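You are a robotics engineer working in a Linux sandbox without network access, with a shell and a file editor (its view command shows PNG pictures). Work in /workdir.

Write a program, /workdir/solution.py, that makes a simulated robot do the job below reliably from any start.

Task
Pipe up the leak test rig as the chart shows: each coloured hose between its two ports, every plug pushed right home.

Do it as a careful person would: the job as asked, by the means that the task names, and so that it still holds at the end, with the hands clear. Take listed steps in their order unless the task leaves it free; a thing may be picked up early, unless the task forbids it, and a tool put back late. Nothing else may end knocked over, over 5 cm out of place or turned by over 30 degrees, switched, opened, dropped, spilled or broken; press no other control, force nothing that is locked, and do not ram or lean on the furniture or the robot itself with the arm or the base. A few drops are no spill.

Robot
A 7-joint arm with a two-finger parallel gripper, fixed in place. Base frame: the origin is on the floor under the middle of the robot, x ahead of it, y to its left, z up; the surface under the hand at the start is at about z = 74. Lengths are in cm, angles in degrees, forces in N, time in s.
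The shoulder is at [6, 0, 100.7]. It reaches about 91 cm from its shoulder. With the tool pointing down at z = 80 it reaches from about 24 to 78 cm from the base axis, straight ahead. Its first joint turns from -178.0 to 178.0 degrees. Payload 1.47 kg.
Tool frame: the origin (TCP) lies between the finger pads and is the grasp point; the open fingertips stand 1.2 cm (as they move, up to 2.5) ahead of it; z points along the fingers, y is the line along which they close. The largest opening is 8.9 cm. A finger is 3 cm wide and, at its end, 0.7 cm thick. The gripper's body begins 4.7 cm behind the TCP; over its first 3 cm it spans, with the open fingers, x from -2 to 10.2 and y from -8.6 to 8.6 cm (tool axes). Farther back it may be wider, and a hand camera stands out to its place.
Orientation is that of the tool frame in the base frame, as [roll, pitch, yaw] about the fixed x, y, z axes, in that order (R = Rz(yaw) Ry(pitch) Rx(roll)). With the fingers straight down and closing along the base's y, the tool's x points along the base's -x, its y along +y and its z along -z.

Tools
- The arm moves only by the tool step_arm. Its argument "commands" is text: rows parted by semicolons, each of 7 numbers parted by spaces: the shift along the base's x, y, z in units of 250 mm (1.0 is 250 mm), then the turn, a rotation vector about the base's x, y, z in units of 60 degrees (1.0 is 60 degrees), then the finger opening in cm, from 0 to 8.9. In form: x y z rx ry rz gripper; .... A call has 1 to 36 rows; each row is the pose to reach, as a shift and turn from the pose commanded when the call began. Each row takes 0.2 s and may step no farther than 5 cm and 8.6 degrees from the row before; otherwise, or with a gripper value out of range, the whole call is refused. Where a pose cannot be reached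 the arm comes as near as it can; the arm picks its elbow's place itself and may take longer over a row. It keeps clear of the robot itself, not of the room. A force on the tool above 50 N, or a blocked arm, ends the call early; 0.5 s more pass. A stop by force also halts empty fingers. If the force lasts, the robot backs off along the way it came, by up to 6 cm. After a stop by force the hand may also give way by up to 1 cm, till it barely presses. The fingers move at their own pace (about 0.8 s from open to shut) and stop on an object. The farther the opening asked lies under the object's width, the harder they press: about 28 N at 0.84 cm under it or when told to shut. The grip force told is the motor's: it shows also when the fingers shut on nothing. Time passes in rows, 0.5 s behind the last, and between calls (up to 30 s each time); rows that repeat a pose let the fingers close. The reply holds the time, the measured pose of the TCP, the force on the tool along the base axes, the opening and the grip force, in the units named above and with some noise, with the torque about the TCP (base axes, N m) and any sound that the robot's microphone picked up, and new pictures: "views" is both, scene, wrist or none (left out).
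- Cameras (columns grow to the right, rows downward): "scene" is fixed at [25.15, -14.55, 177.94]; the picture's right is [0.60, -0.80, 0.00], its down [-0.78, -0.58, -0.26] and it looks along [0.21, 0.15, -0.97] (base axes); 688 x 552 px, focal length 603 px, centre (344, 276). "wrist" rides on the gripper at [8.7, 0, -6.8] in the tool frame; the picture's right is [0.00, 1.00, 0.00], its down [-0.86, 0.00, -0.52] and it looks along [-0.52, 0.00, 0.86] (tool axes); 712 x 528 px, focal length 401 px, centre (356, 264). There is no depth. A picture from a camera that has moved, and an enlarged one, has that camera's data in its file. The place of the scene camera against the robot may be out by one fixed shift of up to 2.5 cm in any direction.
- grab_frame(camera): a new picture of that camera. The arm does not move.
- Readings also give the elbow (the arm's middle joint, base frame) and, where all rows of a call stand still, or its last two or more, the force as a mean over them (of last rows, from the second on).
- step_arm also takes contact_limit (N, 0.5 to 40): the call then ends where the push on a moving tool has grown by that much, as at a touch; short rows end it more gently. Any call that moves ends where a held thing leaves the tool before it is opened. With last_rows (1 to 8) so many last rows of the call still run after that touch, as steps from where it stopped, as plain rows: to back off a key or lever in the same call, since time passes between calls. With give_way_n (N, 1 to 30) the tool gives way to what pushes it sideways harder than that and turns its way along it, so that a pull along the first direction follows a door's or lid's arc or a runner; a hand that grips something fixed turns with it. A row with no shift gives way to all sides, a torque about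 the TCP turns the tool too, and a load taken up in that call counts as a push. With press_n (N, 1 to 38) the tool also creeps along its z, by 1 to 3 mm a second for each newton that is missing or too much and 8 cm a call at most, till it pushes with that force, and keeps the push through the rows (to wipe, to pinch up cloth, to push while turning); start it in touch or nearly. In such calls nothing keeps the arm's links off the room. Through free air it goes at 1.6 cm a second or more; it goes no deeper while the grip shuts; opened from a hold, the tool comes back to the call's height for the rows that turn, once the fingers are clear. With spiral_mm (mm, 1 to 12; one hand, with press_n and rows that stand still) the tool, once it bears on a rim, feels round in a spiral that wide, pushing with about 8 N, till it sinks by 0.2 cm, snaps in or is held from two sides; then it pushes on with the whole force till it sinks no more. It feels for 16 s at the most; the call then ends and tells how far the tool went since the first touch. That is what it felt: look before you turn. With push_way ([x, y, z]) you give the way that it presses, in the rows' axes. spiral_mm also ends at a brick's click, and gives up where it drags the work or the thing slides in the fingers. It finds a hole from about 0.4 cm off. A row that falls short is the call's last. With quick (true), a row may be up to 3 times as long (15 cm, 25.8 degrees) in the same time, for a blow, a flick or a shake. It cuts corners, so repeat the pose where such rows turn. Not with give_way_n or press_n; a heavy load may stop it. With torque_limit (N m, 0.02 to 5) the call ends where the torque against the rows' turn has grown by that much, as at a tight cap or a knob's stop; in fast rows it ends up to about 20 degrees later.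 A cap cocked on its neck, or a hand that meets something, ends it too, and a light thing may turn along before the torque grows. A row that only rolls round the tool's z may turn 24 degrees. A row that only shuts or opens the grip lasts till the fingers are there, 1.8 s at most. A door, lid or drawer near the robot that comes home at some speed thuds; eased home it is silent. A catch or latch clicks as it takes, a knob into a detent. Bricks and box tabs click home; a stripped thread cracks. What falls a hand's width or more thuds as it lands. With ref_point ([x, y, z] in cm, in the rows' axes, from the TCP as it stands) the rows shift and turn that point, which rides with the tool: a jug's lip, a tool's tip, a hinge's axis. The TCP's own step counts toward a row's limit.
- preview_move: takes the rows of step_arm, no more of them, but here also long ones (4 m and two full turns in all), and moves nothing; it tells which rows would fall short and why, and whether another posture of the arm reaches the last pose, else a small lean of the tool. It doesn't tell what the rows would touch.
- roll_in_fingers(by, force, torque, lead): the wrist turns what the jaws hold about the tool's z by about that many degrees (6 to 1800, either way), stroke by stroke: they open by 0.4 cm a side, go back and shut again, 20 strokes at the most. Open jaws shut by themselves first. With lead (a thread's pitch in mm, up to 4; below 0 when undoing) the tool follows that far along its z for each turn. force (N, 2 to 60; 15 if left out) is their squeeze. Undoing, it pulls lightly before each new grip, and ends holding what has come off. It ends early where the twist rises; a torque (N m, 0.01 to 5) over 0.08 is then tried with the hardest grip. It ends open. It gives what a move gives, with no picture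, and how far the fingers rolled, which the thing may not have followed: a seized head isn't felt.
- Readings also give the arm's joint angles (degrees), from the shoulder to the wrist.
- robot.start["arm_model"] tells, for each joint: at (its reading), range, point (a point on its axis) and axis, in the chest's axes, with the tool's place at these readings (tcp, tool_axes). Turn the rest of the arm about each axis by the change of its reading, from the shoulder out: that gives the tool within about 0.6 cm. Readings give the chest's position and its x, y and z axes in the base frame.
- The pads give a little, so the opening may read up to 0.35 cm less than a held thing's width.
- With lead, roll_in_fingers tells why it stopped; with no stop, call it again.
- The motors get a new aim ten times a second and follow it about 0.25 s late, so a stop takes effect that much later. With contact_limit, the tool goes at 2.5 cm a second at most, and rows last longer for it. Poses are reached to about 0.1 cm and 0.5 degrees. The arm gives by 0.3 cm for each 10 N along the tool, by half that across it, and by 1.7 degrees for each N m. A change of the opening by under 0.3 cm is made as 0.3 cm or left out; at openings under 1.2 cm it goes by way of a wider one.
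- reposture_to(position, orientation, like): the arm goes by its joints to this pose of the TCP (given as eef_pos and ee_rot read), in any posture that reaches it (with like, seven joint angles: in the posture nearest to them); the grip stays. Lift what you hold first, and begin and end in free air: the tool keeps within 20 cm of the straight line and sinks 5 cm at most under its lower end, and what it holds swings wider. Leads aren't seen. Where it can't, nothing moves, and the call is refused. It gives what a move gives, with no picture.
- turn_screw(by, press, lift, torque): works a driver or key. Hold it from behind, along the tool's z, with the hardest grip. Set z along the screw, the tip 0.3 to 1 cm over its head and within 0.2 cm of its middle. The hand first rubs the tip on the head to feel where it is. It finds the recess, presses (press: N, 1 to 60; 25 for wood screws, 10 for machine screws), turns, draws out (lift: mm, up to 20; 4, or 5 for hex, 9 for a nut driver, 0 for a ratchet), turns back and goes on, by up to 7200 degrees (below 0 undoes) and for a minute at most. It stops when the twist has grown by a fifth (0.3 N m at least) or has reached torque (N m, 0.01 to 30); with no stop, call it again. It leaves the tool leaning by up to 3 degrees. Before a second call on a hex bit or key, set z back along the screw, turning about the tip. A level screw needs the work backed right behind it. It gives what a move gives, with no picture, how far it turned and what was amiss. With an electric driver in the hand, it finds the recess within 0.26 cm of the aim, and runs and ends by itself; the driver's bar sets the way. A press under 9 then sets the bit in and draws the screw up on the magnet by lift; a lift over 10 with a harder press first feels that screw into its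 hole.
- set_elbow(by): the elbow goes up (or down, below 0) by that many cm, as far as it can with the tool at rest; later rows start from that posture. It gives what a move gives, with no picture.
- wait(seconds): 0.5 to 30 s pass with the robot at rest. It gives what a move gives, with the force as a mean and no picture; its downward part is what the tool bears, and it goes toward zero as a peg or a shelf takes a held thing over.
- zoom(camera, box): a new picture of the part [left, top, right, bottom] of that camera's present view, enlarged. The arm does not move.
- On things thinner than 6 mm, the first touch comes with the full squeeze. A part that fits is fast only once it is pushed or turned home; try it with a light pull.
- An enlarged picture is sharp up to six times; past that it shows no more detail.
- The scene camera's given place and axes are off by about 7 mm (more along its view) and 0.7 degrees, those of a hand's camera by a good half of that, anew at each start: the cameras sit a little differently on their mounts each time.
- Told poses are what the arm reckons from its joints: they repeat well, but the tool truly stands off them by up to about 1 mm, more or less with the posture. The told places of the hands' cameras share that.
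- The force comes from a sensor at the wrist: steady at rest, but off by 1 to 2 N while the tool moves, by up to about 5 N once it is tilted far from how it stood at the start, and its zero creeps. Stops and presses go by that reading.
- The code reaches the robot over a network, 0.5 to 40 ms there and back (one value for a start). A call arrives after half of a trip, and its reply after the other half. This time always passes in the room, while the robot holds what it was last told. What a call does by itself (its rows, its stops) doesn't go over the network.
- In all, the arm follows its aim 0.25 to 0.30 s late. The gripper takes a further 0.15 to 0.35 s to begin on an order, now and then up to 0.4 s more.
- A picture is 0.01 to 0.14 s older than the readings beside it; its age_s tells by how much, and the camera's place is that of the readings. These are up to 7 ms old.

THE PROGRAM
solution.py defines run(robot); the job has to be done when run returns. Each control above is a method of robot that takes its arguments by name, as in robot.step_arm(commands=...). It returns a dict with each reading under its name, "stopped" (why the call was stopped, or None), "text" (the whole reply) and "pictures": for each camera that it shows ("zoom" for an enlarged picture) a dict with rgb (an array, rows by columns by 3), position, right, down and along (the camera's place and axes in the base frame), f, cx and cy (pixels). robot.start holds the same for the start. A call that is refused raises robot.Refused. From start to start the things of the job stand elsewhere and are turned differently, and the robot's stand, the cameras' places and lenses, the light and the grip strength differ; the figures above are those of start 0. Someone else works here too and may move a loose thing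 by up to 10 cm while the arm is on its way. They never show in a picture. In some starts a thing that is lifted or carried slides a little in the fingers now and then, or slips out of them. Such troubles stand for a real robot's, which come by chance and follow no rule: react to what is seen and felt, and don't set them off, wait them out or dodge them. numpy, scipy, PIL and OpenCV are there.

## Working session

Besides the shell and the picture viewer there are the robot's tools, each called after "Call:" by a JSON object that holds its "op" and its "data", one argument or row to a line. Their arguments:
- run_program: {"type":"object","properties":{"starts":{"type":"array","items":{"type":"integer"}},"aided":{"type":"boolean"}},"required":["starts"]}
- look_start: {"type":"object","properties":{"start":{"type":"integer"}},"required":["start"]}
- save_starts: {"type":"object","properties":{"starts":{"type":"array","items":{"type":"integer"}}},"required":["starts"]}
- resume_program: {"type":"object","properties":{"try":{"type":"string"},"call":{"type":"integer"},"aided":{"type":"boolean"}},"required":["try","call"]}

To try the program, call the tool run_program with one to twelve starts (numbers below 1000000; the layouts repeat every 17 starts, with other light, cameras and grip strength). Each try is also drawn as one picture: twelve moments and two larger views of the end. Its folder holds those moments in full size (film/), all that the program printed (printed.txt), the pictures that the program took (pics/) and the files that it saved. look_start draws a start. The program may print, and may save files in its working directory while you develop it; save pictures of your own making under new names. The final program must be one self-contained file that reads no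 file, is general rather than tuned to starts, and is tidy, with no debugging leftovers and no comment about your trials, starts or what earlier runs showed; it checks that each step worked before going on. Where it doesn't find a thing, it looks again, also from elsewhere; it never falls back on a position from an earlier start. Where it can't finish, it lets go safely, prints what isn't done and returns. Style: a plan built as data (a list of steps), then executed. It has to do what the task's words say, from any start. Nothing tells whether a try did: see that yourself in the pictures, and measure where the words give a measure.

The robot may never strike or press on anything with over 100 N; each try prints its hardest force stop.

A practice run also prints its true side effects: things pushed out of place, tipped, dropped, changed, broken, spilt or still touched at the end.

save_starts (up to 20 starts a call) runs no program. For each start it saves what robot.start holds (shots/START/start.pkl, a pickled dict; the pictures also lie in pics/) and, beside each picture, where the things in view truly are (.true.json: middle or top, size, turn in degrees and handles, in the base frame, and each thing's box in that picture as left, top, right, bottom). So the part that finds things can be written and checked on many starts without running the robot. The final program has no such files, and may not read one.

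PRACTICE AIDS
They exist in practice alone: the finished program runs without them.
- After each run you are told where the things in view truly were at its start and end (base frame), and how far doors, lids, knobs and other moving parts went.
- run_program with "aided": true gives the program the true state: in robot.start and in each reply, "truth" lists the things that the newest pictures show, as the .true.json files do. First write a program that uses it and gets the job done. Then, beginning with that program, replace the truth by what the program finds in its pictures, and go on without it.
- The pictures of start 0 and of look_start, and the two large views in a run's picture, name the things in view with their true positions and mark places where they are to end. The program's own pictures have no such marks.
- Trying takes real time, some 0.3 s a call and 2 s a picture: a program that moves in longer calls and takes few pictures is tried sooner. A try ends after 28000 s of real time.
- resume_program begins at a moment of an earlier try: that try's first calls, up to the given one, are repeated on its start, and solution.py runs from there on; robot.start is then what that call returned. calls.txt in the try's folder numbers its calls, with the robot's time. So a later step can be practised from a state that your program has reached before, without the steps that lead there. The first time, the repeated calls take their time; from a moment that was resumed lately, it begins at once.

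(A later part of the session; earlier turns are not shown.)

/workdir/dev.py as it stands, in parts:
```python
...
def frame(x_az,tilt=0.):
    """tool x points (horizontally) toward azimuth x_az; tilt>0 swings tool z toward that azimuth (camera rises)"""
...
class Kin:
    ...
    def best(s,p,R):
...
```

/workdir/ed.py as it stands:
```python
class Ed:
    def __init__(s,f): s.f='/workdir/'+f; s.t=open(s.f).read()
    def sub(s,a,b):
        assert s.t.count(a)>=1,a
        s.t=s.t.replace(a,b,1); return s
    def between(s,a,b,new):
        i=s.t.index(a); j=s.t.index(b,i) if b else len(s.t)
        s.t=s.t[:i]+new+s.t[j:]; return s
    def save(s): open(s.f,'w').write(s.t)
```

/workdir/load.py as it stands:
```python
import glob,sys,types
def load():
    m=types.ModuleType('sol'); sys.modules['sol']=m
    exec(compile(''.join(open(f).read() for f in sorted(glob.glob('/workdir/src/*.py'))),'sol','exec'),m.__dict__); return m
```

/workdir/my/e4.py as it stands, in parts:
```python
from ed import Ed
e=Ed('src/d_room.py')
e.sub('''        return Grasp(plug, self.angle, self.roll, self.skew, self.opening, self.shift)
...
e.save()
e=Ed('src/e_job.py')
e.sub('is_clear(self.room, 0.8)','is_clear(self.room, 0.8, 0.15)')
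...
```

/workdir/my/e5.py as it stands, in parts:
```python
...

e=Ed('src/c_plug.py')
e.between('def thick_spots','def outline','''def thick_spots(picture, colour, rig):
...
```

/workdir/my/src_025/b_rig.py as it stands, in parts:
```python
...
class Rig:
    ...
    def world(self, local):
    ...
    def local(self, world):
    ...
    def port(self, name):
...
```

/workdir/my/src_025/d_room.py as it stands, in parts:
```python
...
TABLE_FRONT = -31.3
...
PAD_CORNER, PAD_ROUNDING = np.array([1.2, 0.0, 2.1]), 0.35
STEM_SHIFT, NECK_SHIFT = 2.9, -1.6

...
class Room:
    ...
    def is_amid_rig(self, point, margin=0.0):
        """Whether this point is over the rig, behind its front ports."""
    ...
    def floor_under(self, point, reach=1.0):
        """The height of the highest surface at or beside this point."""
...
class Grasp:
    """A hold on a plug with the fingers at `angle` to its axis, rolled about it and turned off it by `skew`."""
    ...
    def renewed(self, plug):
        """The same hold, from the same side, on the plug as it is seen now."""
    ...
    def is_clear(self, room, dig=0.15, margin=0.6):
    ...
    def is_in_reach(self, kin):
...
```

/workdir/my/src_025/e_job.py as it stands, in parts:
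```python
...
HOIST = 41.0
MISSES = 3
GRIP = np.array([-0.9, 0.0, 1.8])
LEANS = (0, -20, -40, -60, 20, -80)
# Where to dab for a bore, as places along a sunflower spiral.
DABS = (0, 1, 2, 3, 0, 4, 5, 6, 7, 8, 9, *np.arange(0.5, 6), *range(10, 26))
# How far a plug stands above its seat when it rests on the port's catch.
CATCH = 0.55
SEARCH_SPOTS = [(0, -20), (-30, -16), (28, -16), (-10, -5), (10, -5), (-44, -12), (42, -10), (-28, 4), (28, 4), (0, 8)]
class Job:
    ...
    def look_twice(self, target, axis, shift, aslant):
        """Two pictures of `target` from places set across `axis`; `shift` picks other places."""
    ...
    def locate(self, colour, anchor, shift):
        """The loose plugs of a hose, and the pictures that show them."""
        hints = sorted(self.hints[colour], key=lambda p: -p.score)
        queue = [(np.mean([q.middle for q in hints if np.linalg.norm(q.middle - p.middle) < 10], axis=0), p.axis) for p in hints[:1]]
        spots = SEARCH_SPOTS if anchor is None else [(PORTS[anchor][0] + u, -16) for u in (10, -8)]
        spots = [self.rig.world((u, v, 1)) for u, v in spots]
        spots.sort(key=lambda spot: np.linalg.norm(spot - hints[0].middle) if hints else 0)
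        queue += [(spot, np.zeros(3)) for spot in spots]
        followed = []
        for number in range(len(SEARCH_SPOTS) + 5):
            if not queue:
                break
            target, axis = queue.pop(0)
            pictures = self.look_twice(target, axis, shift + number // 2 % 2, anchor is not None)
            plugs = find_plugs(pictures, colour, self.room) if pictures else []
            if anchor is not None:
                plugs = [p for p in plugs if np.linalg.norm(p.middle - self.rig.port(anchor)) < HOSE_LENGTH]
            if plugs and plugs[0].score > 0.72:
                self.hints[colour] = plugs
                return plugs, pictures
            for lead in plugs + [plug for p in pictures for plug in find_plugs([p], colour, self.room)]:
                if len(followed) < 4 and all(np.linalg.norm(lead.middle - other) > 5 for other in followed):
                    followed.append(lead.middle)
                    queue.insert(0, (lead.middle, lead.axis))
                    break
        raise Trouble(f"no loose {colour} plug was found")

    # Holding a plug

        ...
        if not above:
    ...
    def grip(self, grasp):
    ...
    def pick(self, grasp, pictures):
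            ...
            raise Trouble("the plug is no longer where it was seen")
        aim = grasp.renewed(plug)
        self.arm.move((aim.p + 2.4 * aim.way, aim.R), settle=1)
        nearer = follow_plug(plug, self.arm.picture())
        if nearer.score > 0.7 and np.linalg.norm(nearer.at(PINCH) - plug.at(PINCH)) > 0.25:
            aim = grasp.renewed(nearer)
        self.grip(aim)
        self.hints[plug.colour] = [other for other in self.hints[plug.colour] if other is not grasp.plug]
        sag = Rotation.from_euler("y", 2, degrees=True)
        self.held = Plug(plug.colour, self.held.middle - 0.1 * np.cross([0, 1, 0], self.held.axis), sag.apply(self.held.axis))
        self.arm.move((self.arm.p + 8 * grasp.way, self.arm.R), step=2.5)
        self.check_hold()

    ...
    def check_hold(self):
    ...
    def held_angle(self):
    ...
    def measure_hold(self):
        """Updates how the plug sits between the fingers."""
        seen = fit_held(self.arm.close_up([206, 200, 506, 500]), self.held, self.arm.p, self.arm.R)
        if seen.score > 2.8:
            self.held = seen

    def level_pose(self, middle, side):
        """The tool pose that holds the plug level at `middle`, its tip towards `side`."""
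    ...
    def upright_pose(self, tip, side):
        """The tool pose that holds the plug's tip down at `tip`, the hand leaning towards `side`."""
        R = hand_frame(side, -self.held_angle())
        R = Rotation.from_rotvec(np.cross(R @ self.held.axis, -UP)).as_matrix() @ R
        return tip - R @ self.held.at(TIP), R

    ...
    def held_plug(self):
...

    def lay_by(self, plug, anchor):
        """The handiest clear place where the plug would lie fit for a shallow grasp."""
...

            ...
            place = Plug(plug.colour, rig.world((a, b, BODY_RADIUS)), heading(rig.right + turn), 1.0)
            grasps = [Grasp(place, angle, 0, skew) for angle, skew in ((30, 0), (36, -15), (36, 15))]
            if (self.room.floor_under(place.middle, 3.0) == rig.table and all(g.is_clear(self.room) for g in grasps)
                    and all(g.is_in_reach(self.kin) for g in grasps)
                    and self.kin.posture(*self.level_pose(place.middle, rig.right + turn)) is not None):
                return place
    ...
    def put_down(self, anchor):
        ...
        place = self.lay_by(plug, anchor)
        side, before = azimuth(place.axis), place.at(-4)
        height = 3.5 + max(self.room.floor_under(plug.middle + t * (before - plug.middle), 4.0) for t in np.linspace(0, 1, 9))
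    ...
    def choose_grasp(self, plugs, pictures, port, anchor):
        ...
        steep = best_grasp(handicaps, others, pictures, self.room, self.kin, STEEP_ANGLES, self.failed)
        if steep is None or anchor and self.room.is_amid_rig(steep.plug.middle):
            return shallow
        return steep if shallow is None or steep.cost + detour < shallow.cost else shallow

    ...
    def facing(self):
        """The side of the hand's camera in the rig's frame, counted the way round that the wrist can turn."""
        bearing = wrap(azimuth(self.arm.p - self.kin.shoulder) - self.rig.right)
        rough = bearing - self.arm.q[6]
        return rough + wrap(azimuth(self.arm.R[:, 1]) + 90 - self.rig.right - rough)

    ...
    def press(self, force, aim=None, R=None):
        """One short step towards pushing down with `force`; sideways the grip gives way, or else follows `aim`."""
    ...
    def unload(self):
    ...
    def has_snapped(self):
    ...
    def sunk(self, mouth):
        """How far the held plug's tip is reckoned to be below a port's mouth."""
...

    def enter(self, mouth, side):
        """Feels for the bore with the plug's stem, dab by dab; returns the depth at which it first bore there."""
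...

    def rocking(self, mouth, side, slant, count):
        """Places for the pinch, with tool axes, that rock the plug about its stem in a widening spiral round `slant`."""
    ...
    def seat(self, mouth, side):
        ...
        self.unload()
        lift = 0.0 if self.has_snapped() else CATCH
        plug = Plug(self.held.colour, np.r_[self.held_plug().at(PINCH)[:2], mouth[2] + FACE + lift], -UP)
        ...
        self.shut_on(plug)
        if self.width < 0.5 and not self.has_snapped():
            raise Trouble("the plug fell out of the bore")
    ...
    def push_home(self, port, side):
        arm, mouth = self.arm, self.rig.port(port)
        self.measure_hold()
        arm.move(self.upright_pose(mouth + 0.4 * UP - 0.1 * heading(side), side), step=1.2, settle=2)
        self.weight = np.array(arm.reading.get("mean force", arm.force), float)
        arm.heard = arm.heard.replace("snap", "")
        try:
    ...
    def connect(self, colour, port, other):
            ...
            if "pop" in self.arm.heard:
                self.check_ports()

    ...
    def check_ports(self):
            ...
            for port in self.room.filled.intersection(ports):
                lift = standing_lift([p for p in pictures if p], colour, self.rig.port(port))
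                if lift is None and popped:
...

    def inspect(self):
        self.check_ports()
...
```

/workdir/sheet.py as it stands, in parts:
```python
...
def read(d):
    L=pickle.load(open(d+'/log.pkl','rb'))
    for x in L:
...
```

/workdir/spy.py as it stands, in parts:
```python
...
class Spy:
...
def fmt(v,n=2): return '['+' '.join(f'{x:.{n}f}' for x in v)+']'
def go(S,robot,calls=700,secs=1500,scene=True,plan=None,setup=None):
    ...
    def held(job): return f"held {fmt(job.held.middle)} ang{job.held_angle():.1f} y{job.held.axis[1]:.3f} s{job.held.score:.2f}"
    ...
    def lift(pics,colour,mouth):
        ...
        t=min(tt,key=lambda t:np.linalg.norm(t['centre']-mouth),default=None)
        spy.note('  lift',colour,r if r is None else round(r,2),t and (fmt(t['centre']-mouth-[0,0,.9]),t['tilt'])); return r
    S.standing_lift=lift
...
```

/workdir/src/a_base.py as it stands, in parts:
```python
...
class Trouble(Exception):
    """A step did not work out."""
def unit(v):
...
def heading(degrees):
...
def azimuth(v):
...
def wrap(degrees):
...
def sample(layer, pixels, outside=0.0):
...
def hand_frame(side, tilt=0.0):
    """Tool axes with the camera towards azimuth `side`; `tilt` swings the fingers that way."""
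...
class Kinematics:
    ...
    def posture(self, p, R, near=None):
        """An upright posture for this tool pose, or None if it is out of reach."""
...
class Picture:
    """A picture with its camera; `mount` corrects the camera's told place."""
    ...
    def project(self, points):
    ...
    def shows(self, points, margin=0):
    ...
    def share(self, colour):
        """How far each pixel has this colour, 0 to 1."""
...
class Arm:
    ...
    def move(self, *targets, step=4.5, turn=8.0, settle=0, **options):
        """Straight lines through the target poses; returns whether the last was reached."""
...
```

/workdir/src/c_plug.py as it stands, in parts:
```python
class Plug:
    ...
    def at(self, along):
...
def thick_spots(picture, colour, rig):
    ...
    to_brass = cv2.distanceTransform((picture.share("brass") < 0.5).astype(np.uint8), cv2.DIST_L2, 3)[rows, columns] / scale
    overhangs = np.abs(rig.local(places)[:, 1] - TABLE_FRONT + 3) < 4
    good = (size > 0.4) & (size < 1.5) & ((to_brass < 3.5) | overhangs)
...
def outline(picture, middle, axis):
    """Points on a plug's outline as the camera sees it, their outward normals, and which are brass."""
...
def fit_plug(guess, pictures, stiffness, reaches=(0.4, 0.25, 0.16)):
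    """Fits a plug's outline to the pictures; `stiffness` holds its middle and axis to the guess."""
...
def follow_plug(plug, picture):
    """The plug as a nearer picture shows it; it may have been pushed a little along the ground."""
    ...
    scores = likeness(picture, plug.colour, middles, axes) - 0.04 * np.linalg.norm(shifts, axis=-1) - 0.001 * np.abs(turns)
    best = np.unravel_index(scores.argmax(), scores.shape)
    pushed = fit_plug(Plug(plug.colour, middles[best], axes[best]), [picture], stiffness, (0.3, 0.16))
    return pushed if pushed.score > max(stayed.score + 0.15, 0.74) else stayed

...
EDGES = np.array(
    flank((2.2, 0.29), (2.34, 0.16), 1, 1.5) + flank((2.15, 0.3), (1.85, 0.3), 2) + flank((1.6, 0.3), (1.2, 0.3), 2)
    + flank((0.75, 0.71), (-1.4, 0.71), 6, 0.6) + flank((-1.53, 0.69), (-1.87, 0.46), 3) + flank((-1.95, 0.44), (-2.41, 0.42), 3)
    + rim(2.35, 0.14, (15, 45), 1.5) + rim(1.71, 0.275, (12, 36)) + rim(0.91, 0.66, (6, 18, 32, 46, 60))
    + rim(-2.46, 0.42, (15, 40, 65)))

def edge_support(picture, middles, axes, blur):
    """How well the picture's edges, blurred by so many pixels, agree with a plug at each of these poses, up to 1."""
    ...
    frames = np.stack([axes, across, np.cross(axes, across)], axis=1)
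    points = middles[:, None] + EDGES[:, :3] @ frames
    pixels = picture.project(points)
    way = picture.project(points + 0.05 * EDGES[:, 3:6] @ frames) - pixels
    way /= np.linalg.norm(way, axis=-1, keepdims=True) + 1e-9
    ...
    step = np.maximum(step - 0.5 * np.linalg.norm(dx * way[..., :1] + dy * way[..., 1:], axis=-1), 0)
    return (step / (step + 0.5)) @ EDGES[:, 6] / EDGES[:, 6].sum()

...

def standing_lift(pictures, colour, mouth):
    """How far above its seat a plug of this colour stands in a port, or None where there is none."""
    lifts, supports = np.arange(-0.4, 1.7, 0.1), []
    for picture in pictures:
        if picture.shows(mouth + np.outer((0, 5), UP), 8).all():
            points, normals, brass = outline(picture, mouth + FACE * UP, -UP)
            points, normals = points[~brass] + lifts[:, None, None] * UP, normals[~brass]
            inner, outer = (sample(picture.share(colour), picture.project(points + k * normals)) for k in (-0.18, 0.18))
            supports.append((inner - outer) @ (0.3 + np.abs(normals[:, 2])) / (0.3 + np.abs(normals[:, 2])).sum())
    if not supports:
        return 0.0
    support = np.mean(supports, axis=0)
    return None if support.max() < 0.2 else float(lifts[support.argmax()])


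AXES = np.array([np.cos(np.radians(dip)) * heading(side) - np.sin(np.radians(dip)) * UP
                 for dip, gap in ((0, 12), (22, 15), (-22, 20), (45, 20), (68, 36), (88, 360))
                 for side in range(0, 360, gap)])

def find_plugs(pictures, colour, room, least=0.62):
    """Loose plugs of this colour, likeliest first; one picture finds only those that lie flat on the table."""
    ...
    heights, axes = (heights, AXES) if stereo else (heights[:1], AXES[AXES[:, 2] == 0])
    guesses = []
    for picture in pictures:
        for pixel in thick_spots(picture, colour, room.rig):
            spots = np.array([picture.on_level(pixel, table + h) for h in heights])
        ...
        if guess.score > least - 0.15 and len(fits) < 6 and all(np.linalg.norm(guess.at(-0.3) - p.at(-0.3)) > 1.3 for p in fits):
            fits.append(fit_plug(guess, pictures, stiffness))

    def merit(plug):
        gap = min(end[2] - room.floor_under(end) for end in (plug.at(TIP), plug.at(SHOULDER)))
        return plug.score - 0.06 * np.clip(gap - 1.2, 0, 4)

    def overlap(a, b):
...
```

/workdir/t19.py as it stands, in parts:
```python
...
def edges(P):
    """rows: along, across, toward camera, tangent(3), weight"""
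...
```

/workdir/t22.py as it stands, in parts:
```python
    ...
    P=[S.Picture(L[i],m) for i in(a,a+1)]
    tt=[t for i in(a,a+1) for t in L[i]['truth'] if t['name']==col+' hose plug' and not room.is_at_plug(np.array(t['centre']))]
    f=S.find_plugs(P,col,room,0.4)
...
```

View /workdir/my/sheet.png

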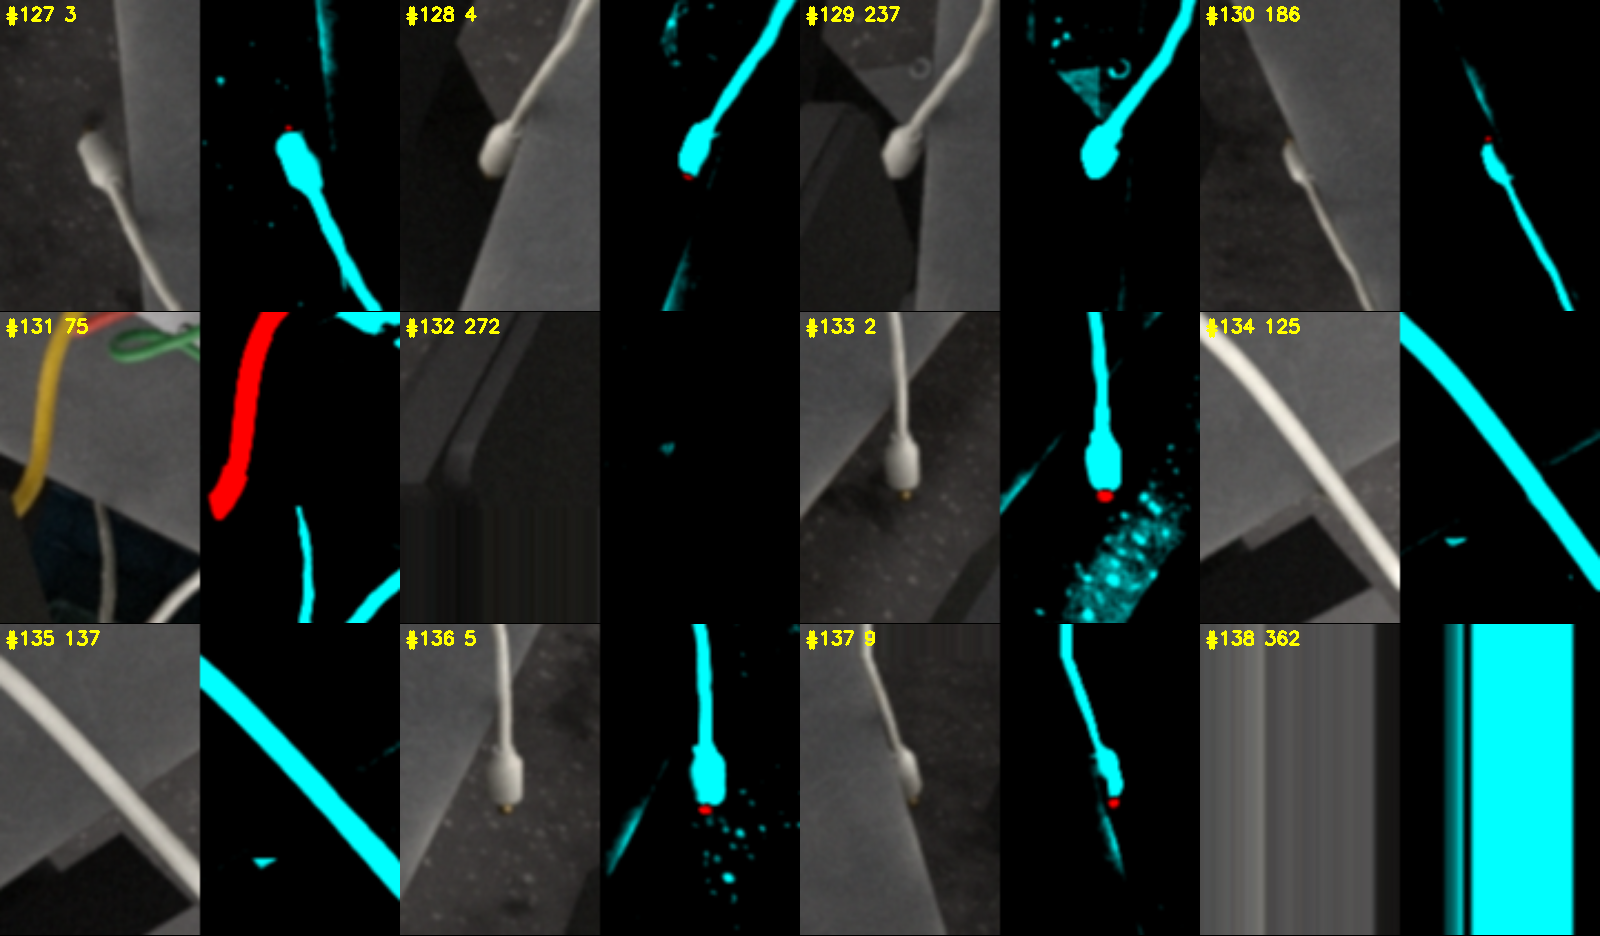

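```bash
cd /workdir; cat > my/e6.py <<'EOF'
from ed import Ed
e=Ed('src/c_plug.py')
e.sub("np.abs(rig.local(places)[:, 1] - TABLE_FRONT + 3) < 4","np.abs(rig.local(places)[:, 1] - TABLE_FRONT + 6) < 7")
e.sub('''            best = np.unravel_index(scores.argmax(), scores.shape)
            guesses.append(Plug(colour, middles[best], axes[best[2]], scores[best]))
''','''            best = np.unravel_index(scores.argmax(), scores.shape)
            guesses.append(credited(Plug(colour, middles[best], axes[best[2]], scores[best])))
''')
e.sub('''    guesses = []
    for picture in pictures:
''','''
    def credited(plug):
        """A plug that hangs over the table's edge hardly shows its brass."""
        plug.score += 0.15 * (plug.middle[2] < table and plug.axis[2] < -0.6)
        return plug

    guesses = []
    for picture in pictures:
''')
e.sub("fits.append(fit_plug(guess, pictures, stiffness))","fits.append(credited(fit_plug(guess, pictures, stiffness)))")
e.sub("    def merit(plug):\n        gap = min(end[2] - room.floor_under(end) for end in (plug.at(TIP), plug.at(SHOULDER)))\n        return plug.score - 0.06 * np.clip(gap - 1.2, 0, 4)\n",
"    def merit(plug):\n        gap = min(end[2] - room.floor_under(end) for end in (plug.at(TIP), plug.at(SHOULDER)))\n        return plug.score - 0.06 * np.clip(gap - 1.2, 0, 4)\n")
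e.save()

e=Ed('src/d_room.py')
e.sub("STEM_SHIFT, NECK_SHIFT = 2.9, -1.6","STEM_SHIFT, NECK_SHIFT = 2.9, -1.5").save()

e=Ed('src/e_job.py')
e.between("# Where to dab","# How far a plug",'''# Where to dab for a bore, round by round, as places along a sunflower spiral.
DABS = [range(5), range(8), np.arange(0.5, 7), range(8, 17), range(17, 26)]
''')
e.sub("MISSES = 3\n","MISSES = 3\nMOST_TWIST = 110.0\n")
e.between("        spots = SEARCH_SPOTS if anchor","        spots.sort(",'''        spots = SEARCH_SPOTS if anchor is None else [(PORTS[anchor][0] + u, v) for u, v in ((10, -16), (-8, -16), (0, -32))]
        spots = [self.rig.world((u, v, 1)) for u, v in spots]
''')
e.between("        followed = []\n","    # Holding a plug",'''        followed, doubtful = [], []
        for number in range(len(SEARCH_SPOTS) + 5):
            if not queue:
                break
            target, axis = queue.pop(0)
            pictures = self.look_twice(target, axis, shift + number // 2 % 2, anchor is not None)
            plugs = find_plugs(pictures, colour, self.room) if pictures else []
            if anchor is not None:
                plugs = [p for p in plugs if np.linalg.norm(p.middle - self.rig.port(anchor)) < HOSE_LENGTH]
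            if plugs and plugs[0].score > 0.72:
                self.hints[colour] = plugs
                return plugs, pictures
            doubtful += [([p], pictures) for p in plugs if not self.room.is_amid_rig(p.middle, 2.0)]
            leads = plugs + [plug for p in pictures for plug in find_plugs([p], colour, self.room)]
            for lead in sorted(leads, key=lambda p: self.room.is_amid_rig(p.middle, 2.0)):
                if len(followed) < 4 and all(np.linalg.norm(lead.middle - other) > 5 for other in followed):
                    followed.append(lead.middle)
                    queue.insert(0, (lead.middle, lead.axis))
                    break
        if not doubtful:
            raise Trouble(f"no loose {colour} plug was found")
        return max(doubtful, key=lambda found: found[0][0].score)

''')
e.between("        aim = grasp.renewed(plug)\n","        self.arm.move((self.arm.p + 8 * grasp.way",'''        aim = grasp.renewed(plug)
        self.arm.move((aim.p + 2.4 * aim.way, aim.R), settle=1)
        nearer = follow_plug(plug, self.arm.picture())
        if nearer.score > 0.7 and np.linalg.norm(nearer.at(PINCH) - plug.at(PINCH)) > 0.25:
            plug = nearer
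        deeper = np.clip(plug.middle[2] - self.room.floor_under(plug.middle, 2.5) - BODY_RADIUS, 0, 0.12) * UP
        self.grip(grasp.renewed(Plug(plug.colour, plug.middle - deeper, plug.axis)))
        self.hints[plug.colour] = [other for other in self.hints[plug.colour] if other is not grasp.plug]
''')
e.sub("if seen.score > 2.8:","if seen.score > 0.55:")
e.between("        R = hand_frame(side, -self.held_angle())\n","        return tip - R",'''        unyaw = Rotation.from_rotvec(np.cross(self.held.axis, unit(self.held.axis * [1, 0, 1]))).as_matrix()
        R = hand_frame(side, -min(self.held_angle(), 48)) @ unyaw
''')
e.between("    def lay_by(","        side, before = azimuth",'''    def bearing(self, point):
        """The direction from the shoulder to this point, in the rig's frame."""
        return wrap(azimuth(point - self.kin.shoulder) - self.rig.right)

    def lay_by(self, plug, anchor, roll):
        """The handiest clear place where a plug, held at this wrist roll, would lie fit for a shallow grasp.

        Also returns how far the plug would then be turned against its hose, if that hangs from `anchor`."""
        rig = self.rig
        here, facing = rig.local(plug.middle)[:2], self.bearing(plug.middle) - roll
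        others = np.array([rig.local(p.at(s))[:2] for colour, seen in self.hints.items()
                           for p in seen for s in (0, -1 if colour == plug.colour else -5)] + [(99, 99)])
        options = []
        for spot in itertools.product(range(-42, 43, 3), (-14, -17, -20, -23, -26)):
            middle = rig.world((*spot, BODY_RADIUS))
            crowding = 3 * np.maximum(6 - np.linalg.norm(others - spot, axis=1), 0).sum()
            bearing, way = self.bearing(middle), np.linalg.norm(spot - here)
            for turn in range(-180, 180, 15) if rig.table == self.room.floor_under(middle, 3.0) else ():
                rolled = wrap(bearing - turn)
                effort, twist = way + 0.15 * abs(rolled - roll), 0.0
                if anchor is not None:
                    was, outward = azimuth(here - PORTS[anchor][:2]), np.subtract(spot, PORTS[anchor][:2])
                    twist = abs(wrap(facing - was) + bearing - rolled - facing - wrap(azimuth(outward) - was))
                    effort = 0.25 * effort + 0.7 * abs(np.linalg.norm(outward) - 17) + 0.3 * twist + 99 * (twist > MOST_TWIST)
                options.append((effort + crowding, twist, Plug(plug.colour, middle, heading(rig.right + turn), 1.0)))
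        for _, twist, place in sorted(options, key=lambda option: option[0]):
            grasps = [Grasp(place, angle, 0, skew) for angle, skew in ((30, 0), (36, -15), (36, 15))]
            if (all(g.is_clear(self.room) for g in grasps) and all(g.is_in_reach(self.kin) for g in grasps)
                    and self.kin.posture(*self.level_pose(place, 75)) is not None):
                return place, twist
        raise Trouble("there is no place to lay the plug")

    def put_down(self, anchor):
        """Draws the held plug to a place where it can be taken with a shallow grasp, and leaves it there."""
        arm, plug = self.arm, self.held_plug()
        place, _ = self.lay_by(plug, anchor, arm.q[6])
''')
e.sub('''            grasps = [Grasp(place, angle, 0, skew) for angle, skew in ((30, 0), (36, -15), (36, 15))]
            if (all(g.is_clear(self.room) for g in grasps) and all(g.is_in_reach(self.kin) for g in grasps)
                    and self.kin.posture(*self.level_pose(place, 75)) is not None):
''','''            grasps = [Grasp(place, angle, 0, skew) for angle, skew in ((30, 0), (36, -15), (36, 15), (90, 0))]
            if all(g.is_clear(self.room) for g in grasps) and all(g.is_in_reach(self.kin) for g in grasps):
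''')
e.sub('''        if steep is None or anchor and self.room.is_amid_rig(steep.plug.middle):
            return shallow
''','''        if steep is None or anchor and (self.room.is_amid_rig(steep.plug.middle) or
                                        self.lay_by(steep.plug, anchor, self.kin.posture(steep.p, steep.R)[6])[1] > MOST_TWIST):
            return shallow
''')
e.sub('''        bearing = wrap(azimuth(self.arm.p - self.kin.shoulder) - self.rig.right)
        rough = bearing - self.arm.q[6]
''','''        rough = self.bearing(self.arm.p) - self.arm.q[6]
''')
e.between("    def enter(","    def rocking(",'''    def line_up(self, mouth, side):
        """Looks how the plug is held and stands it just over the port."""
        arm = self.arm
        if self.sunk(mouth) > -3:
            arm.move((arm.p + (4 + self.sunk(mouth)) * UP, arm.R), step=1.2, settle=1)
        self.check_hold()
        self.measure_hold()
        arm.move(self.upright_pose(mouth + 0.4 * UP - 0.1 * heading(side), side), step=1.2, settle=2)
        self.weight = np.array(arm.reading.get("mean force", arm.force), float)

    def dab(self, mouth, side, places):
        """Feels for the bore with the plug's stem; returns the depth at which it first bore there, or None."""
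        arm, start, R, rims = self.arm, self.arm.p, self.arm.R, []
        for number, place in enumerate(places):
            spot, rim = start + 0.135 * np.sqrt(place) * heading(side + 42.5 + 137.5 * place), min(rims, default=-0.12)
            if number:
                arm.move((np.r_[arm.p[:2], start[2] + 0.5], R))
            if place:
                arm.move((spot + 0.2 * UP, R), (spot - (rim + 0.25) * UP, R))
            for _ in range(8):
                if self.press(10.0) > 4.5 or self.sunk(mouth) > 1.3:
                    break
            touch, touched = self.sunk(mouth), arm.p
            if rim + 0.17 < touch < 1.3:
                for _ in range(3):
                    self.press(18.0)
            pivoted = np.linalg.norm((arm.p - touched)[:2]) > 0.4
            if self.has_snapped() or not pivoted and min(touch + 0.2, rim + 0.45 if rims else 0.75) < self.sunk(mouth) > touch:
                return touch
            self.unload()
            if pivoted or touch > 1.3:
                break
            rims.append(min(touch, 0.3))
        return None

    def enter(self, mouth, side):
        for places in DABS:
            self.line_up(mouth, side)
            touch = self.dab(mouth, side, places)
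            if touch is not None:
                return touch
        raise Trouble("the plug does not find the bore")

''')
e.sub("lift = 0.0 if self.has_snapped() else CATCH","lift = 0.0 if self.has_snapped() else np.clip(1.5 - self.sunk(mouth), 0, CATCH)")
e.sub("if self.width < 0.5 and not","if self.width < 0.3 and not")
e.between("        self.measure_hold()\n        arm.move(self.upright_pose(mouth + 0.4 * UP - 0.1 * heading(side), side), step=1.2, settle=2)\n        self.weight = np.array(arm.reading.get(\"mean force\", arm.force), float)\n        arm.heard","        arm.heard = arm.heard.replace","")
e.save()
EOF
PYTHONPATH=. python my/e6.py; grep -n "def push_home" -A14 src/e_job.py; python t22.py runs/025_start0 white "[127,129,131,133,135,137]" AIR,IN,OPEN,A,SHUT,B,SENSE,C,FILL; cat t14.py | head -40
```

```text
529:    def push_home(self, port, side):
530-        arm, mouth = self.arm, self.rig.port(port)
531-        arm.heard = arm.heard.replace("snap", "")
532-        try:
533-            self.work_in(mouth, side, self.enter(mouth, side))
534-            self.seat(mouth, side)
535-        finally:
536-            self.unload()
537-        self.room.filled.add(port)
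538-        self.let_go(unit(heading(side) + 0.8 * UP))
539-
540-    # The steps of the plan
541-
542-    def connect(self, colour, port, other):
543-        """Puts a plug of this hose into `port`; a free end that cannot be had is first laid out anew."""
127 (array([ 11.6, -33.8,  -4.1]), 28, 178) [(array([ 11.5, -34. ,  -4.2]), np.float64(0.73))]
129 (array([ 11.6, -33.8,  -4.1]), 28, 178) [(array([-17.3,  12. ,   1.2]), np.float64(0.58)), (array([ 9.6, -3.8,  1.3]), np.float64(0.56))]
131 (array([ 11.6, -33.8,  -4.1]), 28, 178) [(array([  2.3, -11.3,   1.6]), np.float64(0.57)), (array([-0.4, -1.8,  7. ]), np.float64(0.54))]
133 (array([ 11.6, -33.8,  -4.1]), 28, 178) [(array([ 12.7, -34.1,  -5.4]), np.float64(0.79)), (array([ -8.1, -11.5,   5.4]), np.float64(0.65))]
135 (array([ 11.6, -33.8,  -4.1]), 28, 178) [(array([ 11.6, -34. ,  -4.1]), np.float64(0.77))]
137 (array([ 11.6, -33.8,  -4.1]), 28, 178) [(array([ 2.7, -8.4,  4.9]), np.float64(0.63)), (array([ -7. , -10.4,   5. ]), np.float64(0.59))]
"""offline smoke test with a kinematic stand-in robot"""
import sys,pickle,numpy as np,time,sheet
from load import load; S=load()
from scipy.spatial.transform import Rotation as Ro
run=sys.argv[1]; st=pickle.load(open(f"shots/{int(run.split('start')[1])%17}/start.pkl",'rb'))
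class Fake:
    class Refused(Exception): pass
    def __init__(s): s.start=st; s.r=dict(st); s.r['stopped']=None; s.kin=S.Kinematics(st); s.n=0
    def put(s,p,R,q=None):
        q=q if q is not None else s.kin.solve(p,R,s.r['joint angles'])
        if q is None: print('   unreachable',np.round(rig.local(p),1),round(np.linalg.norm(s.kin.wrist(p,R)),1),np.round(s.r['joint angles']),round(S.azimuth(R[:,2])-rig.right),round(R[2,2],2)); q=s.kin.posture(p,R); q=s.r['joint angles'] if q is None else q
        s.r.update({'eef_pos':p,'ee_rot':Ro.from_matrix(R).as_euler('xyz',degrees=True),'joint angles':q})
    def step_arm(s,commands,**k):
        p,R=np.array(s.r['eef_pos']),Ro.from_euler('xyz',s.r['ee_rot'],degrees=True).as_matrix()
        for row in commands.split(';'):
            x=np.array(row.split(),float); s.put(p+25*x[:3],Ro.from_rotvec(60*x[3:6],degrees=True).as_matrix()@R); s.r['opening']=max(x[6],1.48)
        return dict(s.r)
    def reposture_to(s,position,orientation,like):
        s.put(np.array(position),Ro.from_euler('xyz',orientation,degrees=True).as_matrix(),np.array(like)); return dict(s.r)
o,r,m=pickle.load(open(run+'/rig.pkl','rb')); rig=S.Rig(o,r)
job=S.Job(Fake()); job.rig,job.room=rig,S.Room(rig)
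L=sheet.read(run); pairs=[i for i in range(len(L)-1) if 'locate' in L[i]['tag'] and 'locate' in L[i+1]['tag'] and 'locate' not in L[i-1]['tag']]
pics=[S.Picture(L[i],m) for i in(pairs[0],pairs[0]+1)]
for c in S.COLOURS:
    plugs=S.find_plugs(pics,c,job.room)
    if not plugs: continue
    port=[f for k,f,b in S.CHART if k==c][0]; back=[b for k,f,b in S.CHART if k==c][0]
    t=time.time(); g=job.choose_grasp(plugs,pics,port,None); print(c,g.angle,g.roll,g.skew,g.opening,round(g.cost,1),round(time.time()-t,1))
    job.senses[c]=job.sense_of(g.plug,plugs); job.hover(g,9); job.grip(g)
    if g.angle>50: job.put_down(None); g=S.Grasp(job.hints[c][0],30); job.hover(g,9); job.grip(g)
    lean=job.lean_for(port,job.held_angle(),job.senses[c]); job.lay_free_end(c,port,lean); job.bring(port,None,lean); print(' lean',lean)
    job.room.filled={port}; job.let_go(S.UP); lean=job.take_back(c,port,port); print(' back',lean); job.lay_free_end(c,port,lean); job.bring(port,None,lean)
    job.room.filled={port}; job.put_down(port); print(' put',rig.local(job.hints[c][0].middle).round(1),S.wrap(S.azimuth(job.hints[c][0].axis)-r).round())
    g=S.Grasp(job.hints[c][0],30); job.hover(g,9); job.grip(g); lean=job.lean_for(back,32,1,-1); job.bring(back,port,lean); print(' lean',lean); job.let_go(S.UP); job.room.filled=set()
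```

```bash
cd /workdir; cat > my/e7.py <<'EOF'
from ed import Ed
e=Ed('src/e_job.py')
e.between("            touch, touched = self.sunk(mouth), arm.p\n","            rims.append(min(touch",'''            touch, touched = self.sunk(mouth), arm.p
            promising = rim + 0.17 < touch < 1.3
            for _ in range(3 * promising):
                self.press(18.0)
            deep = self.sunk(mouth) > min(touch + 0.2, rim + 0.45 if rims else 0.75)
            pivoted = np.linalg.norm((arm.p - touched)[:2]) > 0.4
            if self.has_snapped() or promising and deep and not pivoted:
                return touch
            self.unload()
            if pivoted or touch > 1.3:
                break
''').save()
EOF
PYTHONPATH=. python my/e7.py; python t14.py runs/024_start12 2>&1 | tail -30; cat runs/02[45]*/trace.txt | grep '^  lift' | awk '{print $2,$3}' | sort | uniq -c | awk '{printf "%s:%s x%s; ",$2,$3,$1}'
```

```text
blue 30 10 0 3.0 3.6 0.3
 lean 180
 back 180
 put [-33.  -14.    0.8] -180.0
 lean 180
green 75 10 -12 3.0 2.4 1.2
 lean 0
 back 180
 put [ -0.  -23.    0.8] -150.0
 lean 180
blue:0.1 x8; blue:0.2 x11; blue:0.3 x2; blue:0.4 x1; green:-0.1 x1; green:0.1 x5; green:0.2 x9; green:0.3 x4; green:0.5 x1; green:None x2; red:-0.0 x7; red:-0.1 x6; red:0.1 x5; red:0.2 x4; white:-0.0 x3; white:-0.1 x1; white:0.1 x5; white:0.2 x5; white:0.3 x3; white:1.1 x1; white:1.6 x1; white:None x1; yellow:-0.0 x11; yellow:-0.1 x7; yellow:0.1 x4; yellow:None x1; 
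```

```bash
cd /workdir; cat > t24.py <<'EOF'
import pickle,cv2,numpy as np,sys,glob,os
from sheet import *
from load import load; S=load()
if not os.path.exists('my/stand.pkl'):
    out=[]
    for run in sorted(glob.glob('runs/02[2345]_*')):
        if not os.path.exists(run+'/log.pkl'): continue
        L=pickle.load(open(run+'/log.pkl','rb')); o,r,m=pickle.load(open(run+'/rig.pkl','rb'))
        idx=[i for i,x in enumerate(L) if x['tag'].endswith(' check_ports')]
        groups=[]
        for i in idx:
            if groups and groups[-1][-1]==i-1 and len(groups[-1])<3: groups[-1].append(i)
            else: groups.append([i])
        for g in groups: out.append((run,o,r,m,[L[i] for i in g]))
    pickle.dump(out,open('my/stand.pkl','wb'))
G=pickle.load(open('my/stand.pkl','rb')); print(len(G),[len(g[4]) for g in G])
lifts=np.arange(-0.9,1.8,0.1); R=[]
for run,o,r,m,pics in G:
    rig=S.Rig(o,r); P=[S.Picture({**d,'rgb':cv2.imdecode(d['rgb'],1)},m) for d in pics]
    for c,*ports in S.CHART:
        tt=[t for d in pics for t in d['truth'] or [] if t['name']==c+' hose plug']
        for port in ports:
            mouth=rig.port(port); t=min(tt,key=lambda t:np.linalg.norm(t['centre']-mouth),default=None)
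            true=t['centre'][2]-mouth[2]-.9 if t is not None and np.linalg.norm((t['centre']-mouth)[:2])<.6 else np.nan
            cs,es=[],[]
            for p in P:
                if not p.shows(mouth+np.outer((0,5),S.UP),8).all(): continue
                points, normals, brass = S.outline(p, mouth + S.FACE * S.UP, -S.UP)
                points, normals = points[~brass] + lifts[:, None, None] * S.UP, normals[~brass]
                inner, outer = (S.sample(p.share(c), p.project(points + k * normals)) for k in (-0.18, 0.18))
                cs.append((inner - outer) @ (0.3 + np.abs(normals[:, 2])) / (0.3 + np.abs(normals[:, 2])).sum())
                mid=mouth+np.outer(S.FACE+lifts,S.UP)
                E=S.EDGES; S.EDGES=E[E[:,0]<1]
                es.append(S.edge_support(p,mid,np.tile(-S.UP,(len(lifts),1)),0.5)); S.EDGES=E
            R.append((run,c,port,true,np.array(cs),np.array(es)))
pickle.dump(R,open('my/stand2.pkl','wb'))
T=np.array([x[3] for x in R]); print('true',np.nanpercentile(T,[0,5,50,95,100]).round(2),np.isnan(T).sum(),len(T))
for nm,f in(('col',lambda c,e:c.mean(0)),('edge',lambda c,e:e.mean(0)),('both',lambda c,e:(c+2*e).mean(0)),('prod',lambda c,e:(np.maximum(c,0)*e).mean(0))):
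    err=np.array([lifts[f(x[4],x[5]).argmax()]-x[3] for x in R if len(x[4]) and not np.isnan(x[3])])
    pk=np.array([f(x[4],x[5]).max() for x in R if len(x[4])]); ok=np.array([not np.isnan(x[3]) for x in R if len(x[4])])
    print(nm,np.percentile(err,[0,2,25,50,75,98,100]).round(2),(abs(err)>.4).sum(),'peak in',np.percentile(pk[ok],[0,2,50]).round(2),'out',np.percentile(pk[~ok],[50,90,100]).round(2))
EOF
python t24.py
```

```text
12 [3, 2, 2, 3, 2, 2, 3, 3, 2, 2, 2, 2]
true [-0.03 -0.03  0.02  0.06  0.07] 15 120
col [-0.32 -0.14 -0.03  0.08  0.18  0.38  1.63] 2 peak in [0.33 0.45 0.75] out [0.   0.22 0.38]
edge [-0.32 -0.15 -0.02  0.04  0.13  0.28  0.29] 0 peak in [0.47 0.48 0.6 ] out [0.34 0.4  0.46]
both [-0.22 -0.21 -0.02  0.08  0.17  0.29  0.93] 1 peak in [1.25 1.46 1.93] out [0.76 0.86 0.92]
prod [-0.22 -0.15 -0.02  0.08  0.18  0.29  0.93] 1 peak in [0.16 0.24 0.45] out [0.   0.08 0.1 ]
```

```bash
cd /workdir; cat > my/e8.py <<'EOF'
from ed import Ed
e=Ed('src/c_plug.py')
e.between("def standing_lift","AXES = ",'''def standing_lift(pictures, colour, mouth):
    """How far above its seat a plug stands in a port, and how much it looks like one of this colour (1 or more)."""
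    lifts, shapes, colours = np.arange(-0.4, 1.7, 0.1), [], []
    middles = mouth + np.outer(FACE + lifts, UP)
    for picture in pictures:
        if picture.shows(mouth + np.outer((0, 5), UP), 8).all():
            points, normals, brass = outline(picture, mouth + FACE * UP, -UP)
            points, normals = points[~brass] + lifts[:, None, None] * UP, normals[~brass]
            inner, outer = (sample(picture.share(colour), picture.project(points + k * normals)) for k in (-0.18, 0.18))
            colours.append(np.average(inner - outer, axis=1, weights=0.3 + np.abs(normals[:, 2])))
            shapes.append(edge_support(picture, middles, np.broadcast_to(-UP, middles.shape), 0.5, EDGES[EDGES[:, 0] < 1]))
    if not shapes:
        return 0.0, np.inf
    shape = np.mean(shapes, axis=0)
    return lifts[shape.argmax()], (np.mean(colours, axis=0) + 2 * shape).max()


''')
e.sub("def edge_support(picture, middles, axes, blur):","def edge_support(picture, middles, axes, blur, edges=EDGES):")
e.sub("middles[:, None] + EDGES[:, :3] @ frames","middles[:, None] + edges[:, :3] @ frames")
e.sub("0.05 * EDGES[:, 3:6]","0.05 * edges[:, 3:6]")
e.sub("return (step / (step + 0.5)) @ EDGES[:, 6] / EDGES[:, 6].sum()","return np.average(step / (step + 0.5), axis=1, weights=edges[:, 6])")
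e.save()
e=Ed('src/e_job.py')
e.between("                lift = standing_lift(","    def inspect",'''                lift, look = standing_lift([p for p in pictures if p], colour, self.rig.port(port))
                if look < (1.08 if popped else 0.85):
                    self.room.filled.remove(port)
                elif lift > (0.4 if popped else 0.65):
                    self.proud[port] = lift

''').save()
e=Ed('spy.py')
e.sub("r if r is None else round(r,2),t and","fmt(r),t and").save()
e=Ed('t24.py')
e.sub("            R.append((run","            print(np.round(S.standing_lift(P,c,mouth),2),round(true,2),end=';') if run.endswith('025_start0') else 0\n            R.append((run").sub("E=S.EDGES; S.EDGES=E[E[:,0]<1]","E=S.EDGES").sub("(len(lifts),1)),0.5))","(len(lifts),1)),0.5,E[E[:,0]<1]))").save()
EOF
PYTHONPATH=. python my/e8.py; python t24.py | tail -5; cat solution.py
```

```text
[0.1  1.85] -0.03;[0.1  1.93] -0.03;[0.1  2.19] -0.03;[-0.    2.03] -0.03;[-0.1   2.06] -0.03;[0.1  1.79] -0.03;[-0.2   0.59] nan;[-0.3   0.92] nan;[-0.    1.47] -0.03;[-0.2   0.55] nan;true [-0.03 -0.03  0.02  0.06  0.07] 15 120
col [-0.32 -0.14 -0.03  0.08  0.18  0.38  1.63] 2 peak in [0.33 0.45 0.75] out [0.   0.22 0.38]
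edge [-0.32 -0.15 -0.02  0.04  0.13  0.28  0.29] 0 peak in [0.47 0.48 0.6 ] out [0.34 0.4  0.46]
both [-0.22 -0.21 -0.02  0.08  0.17  0.29  0.93] 1 peak in [1.25 1.46 1.93] out [0.76 0.86 0.92]
prod [-0.22 -0.15 -0.02  0.08  0.18  0.29  0.93] 1 peak in [0.16 0.24 0.45] out [0.   0.08 0.1 ]
import sys
sys.path.insert(0,'/workdir')
from load import load; S=load()
import spy
def run(robot): spy.go(S,robot,calls=1500,secs=2500)
```

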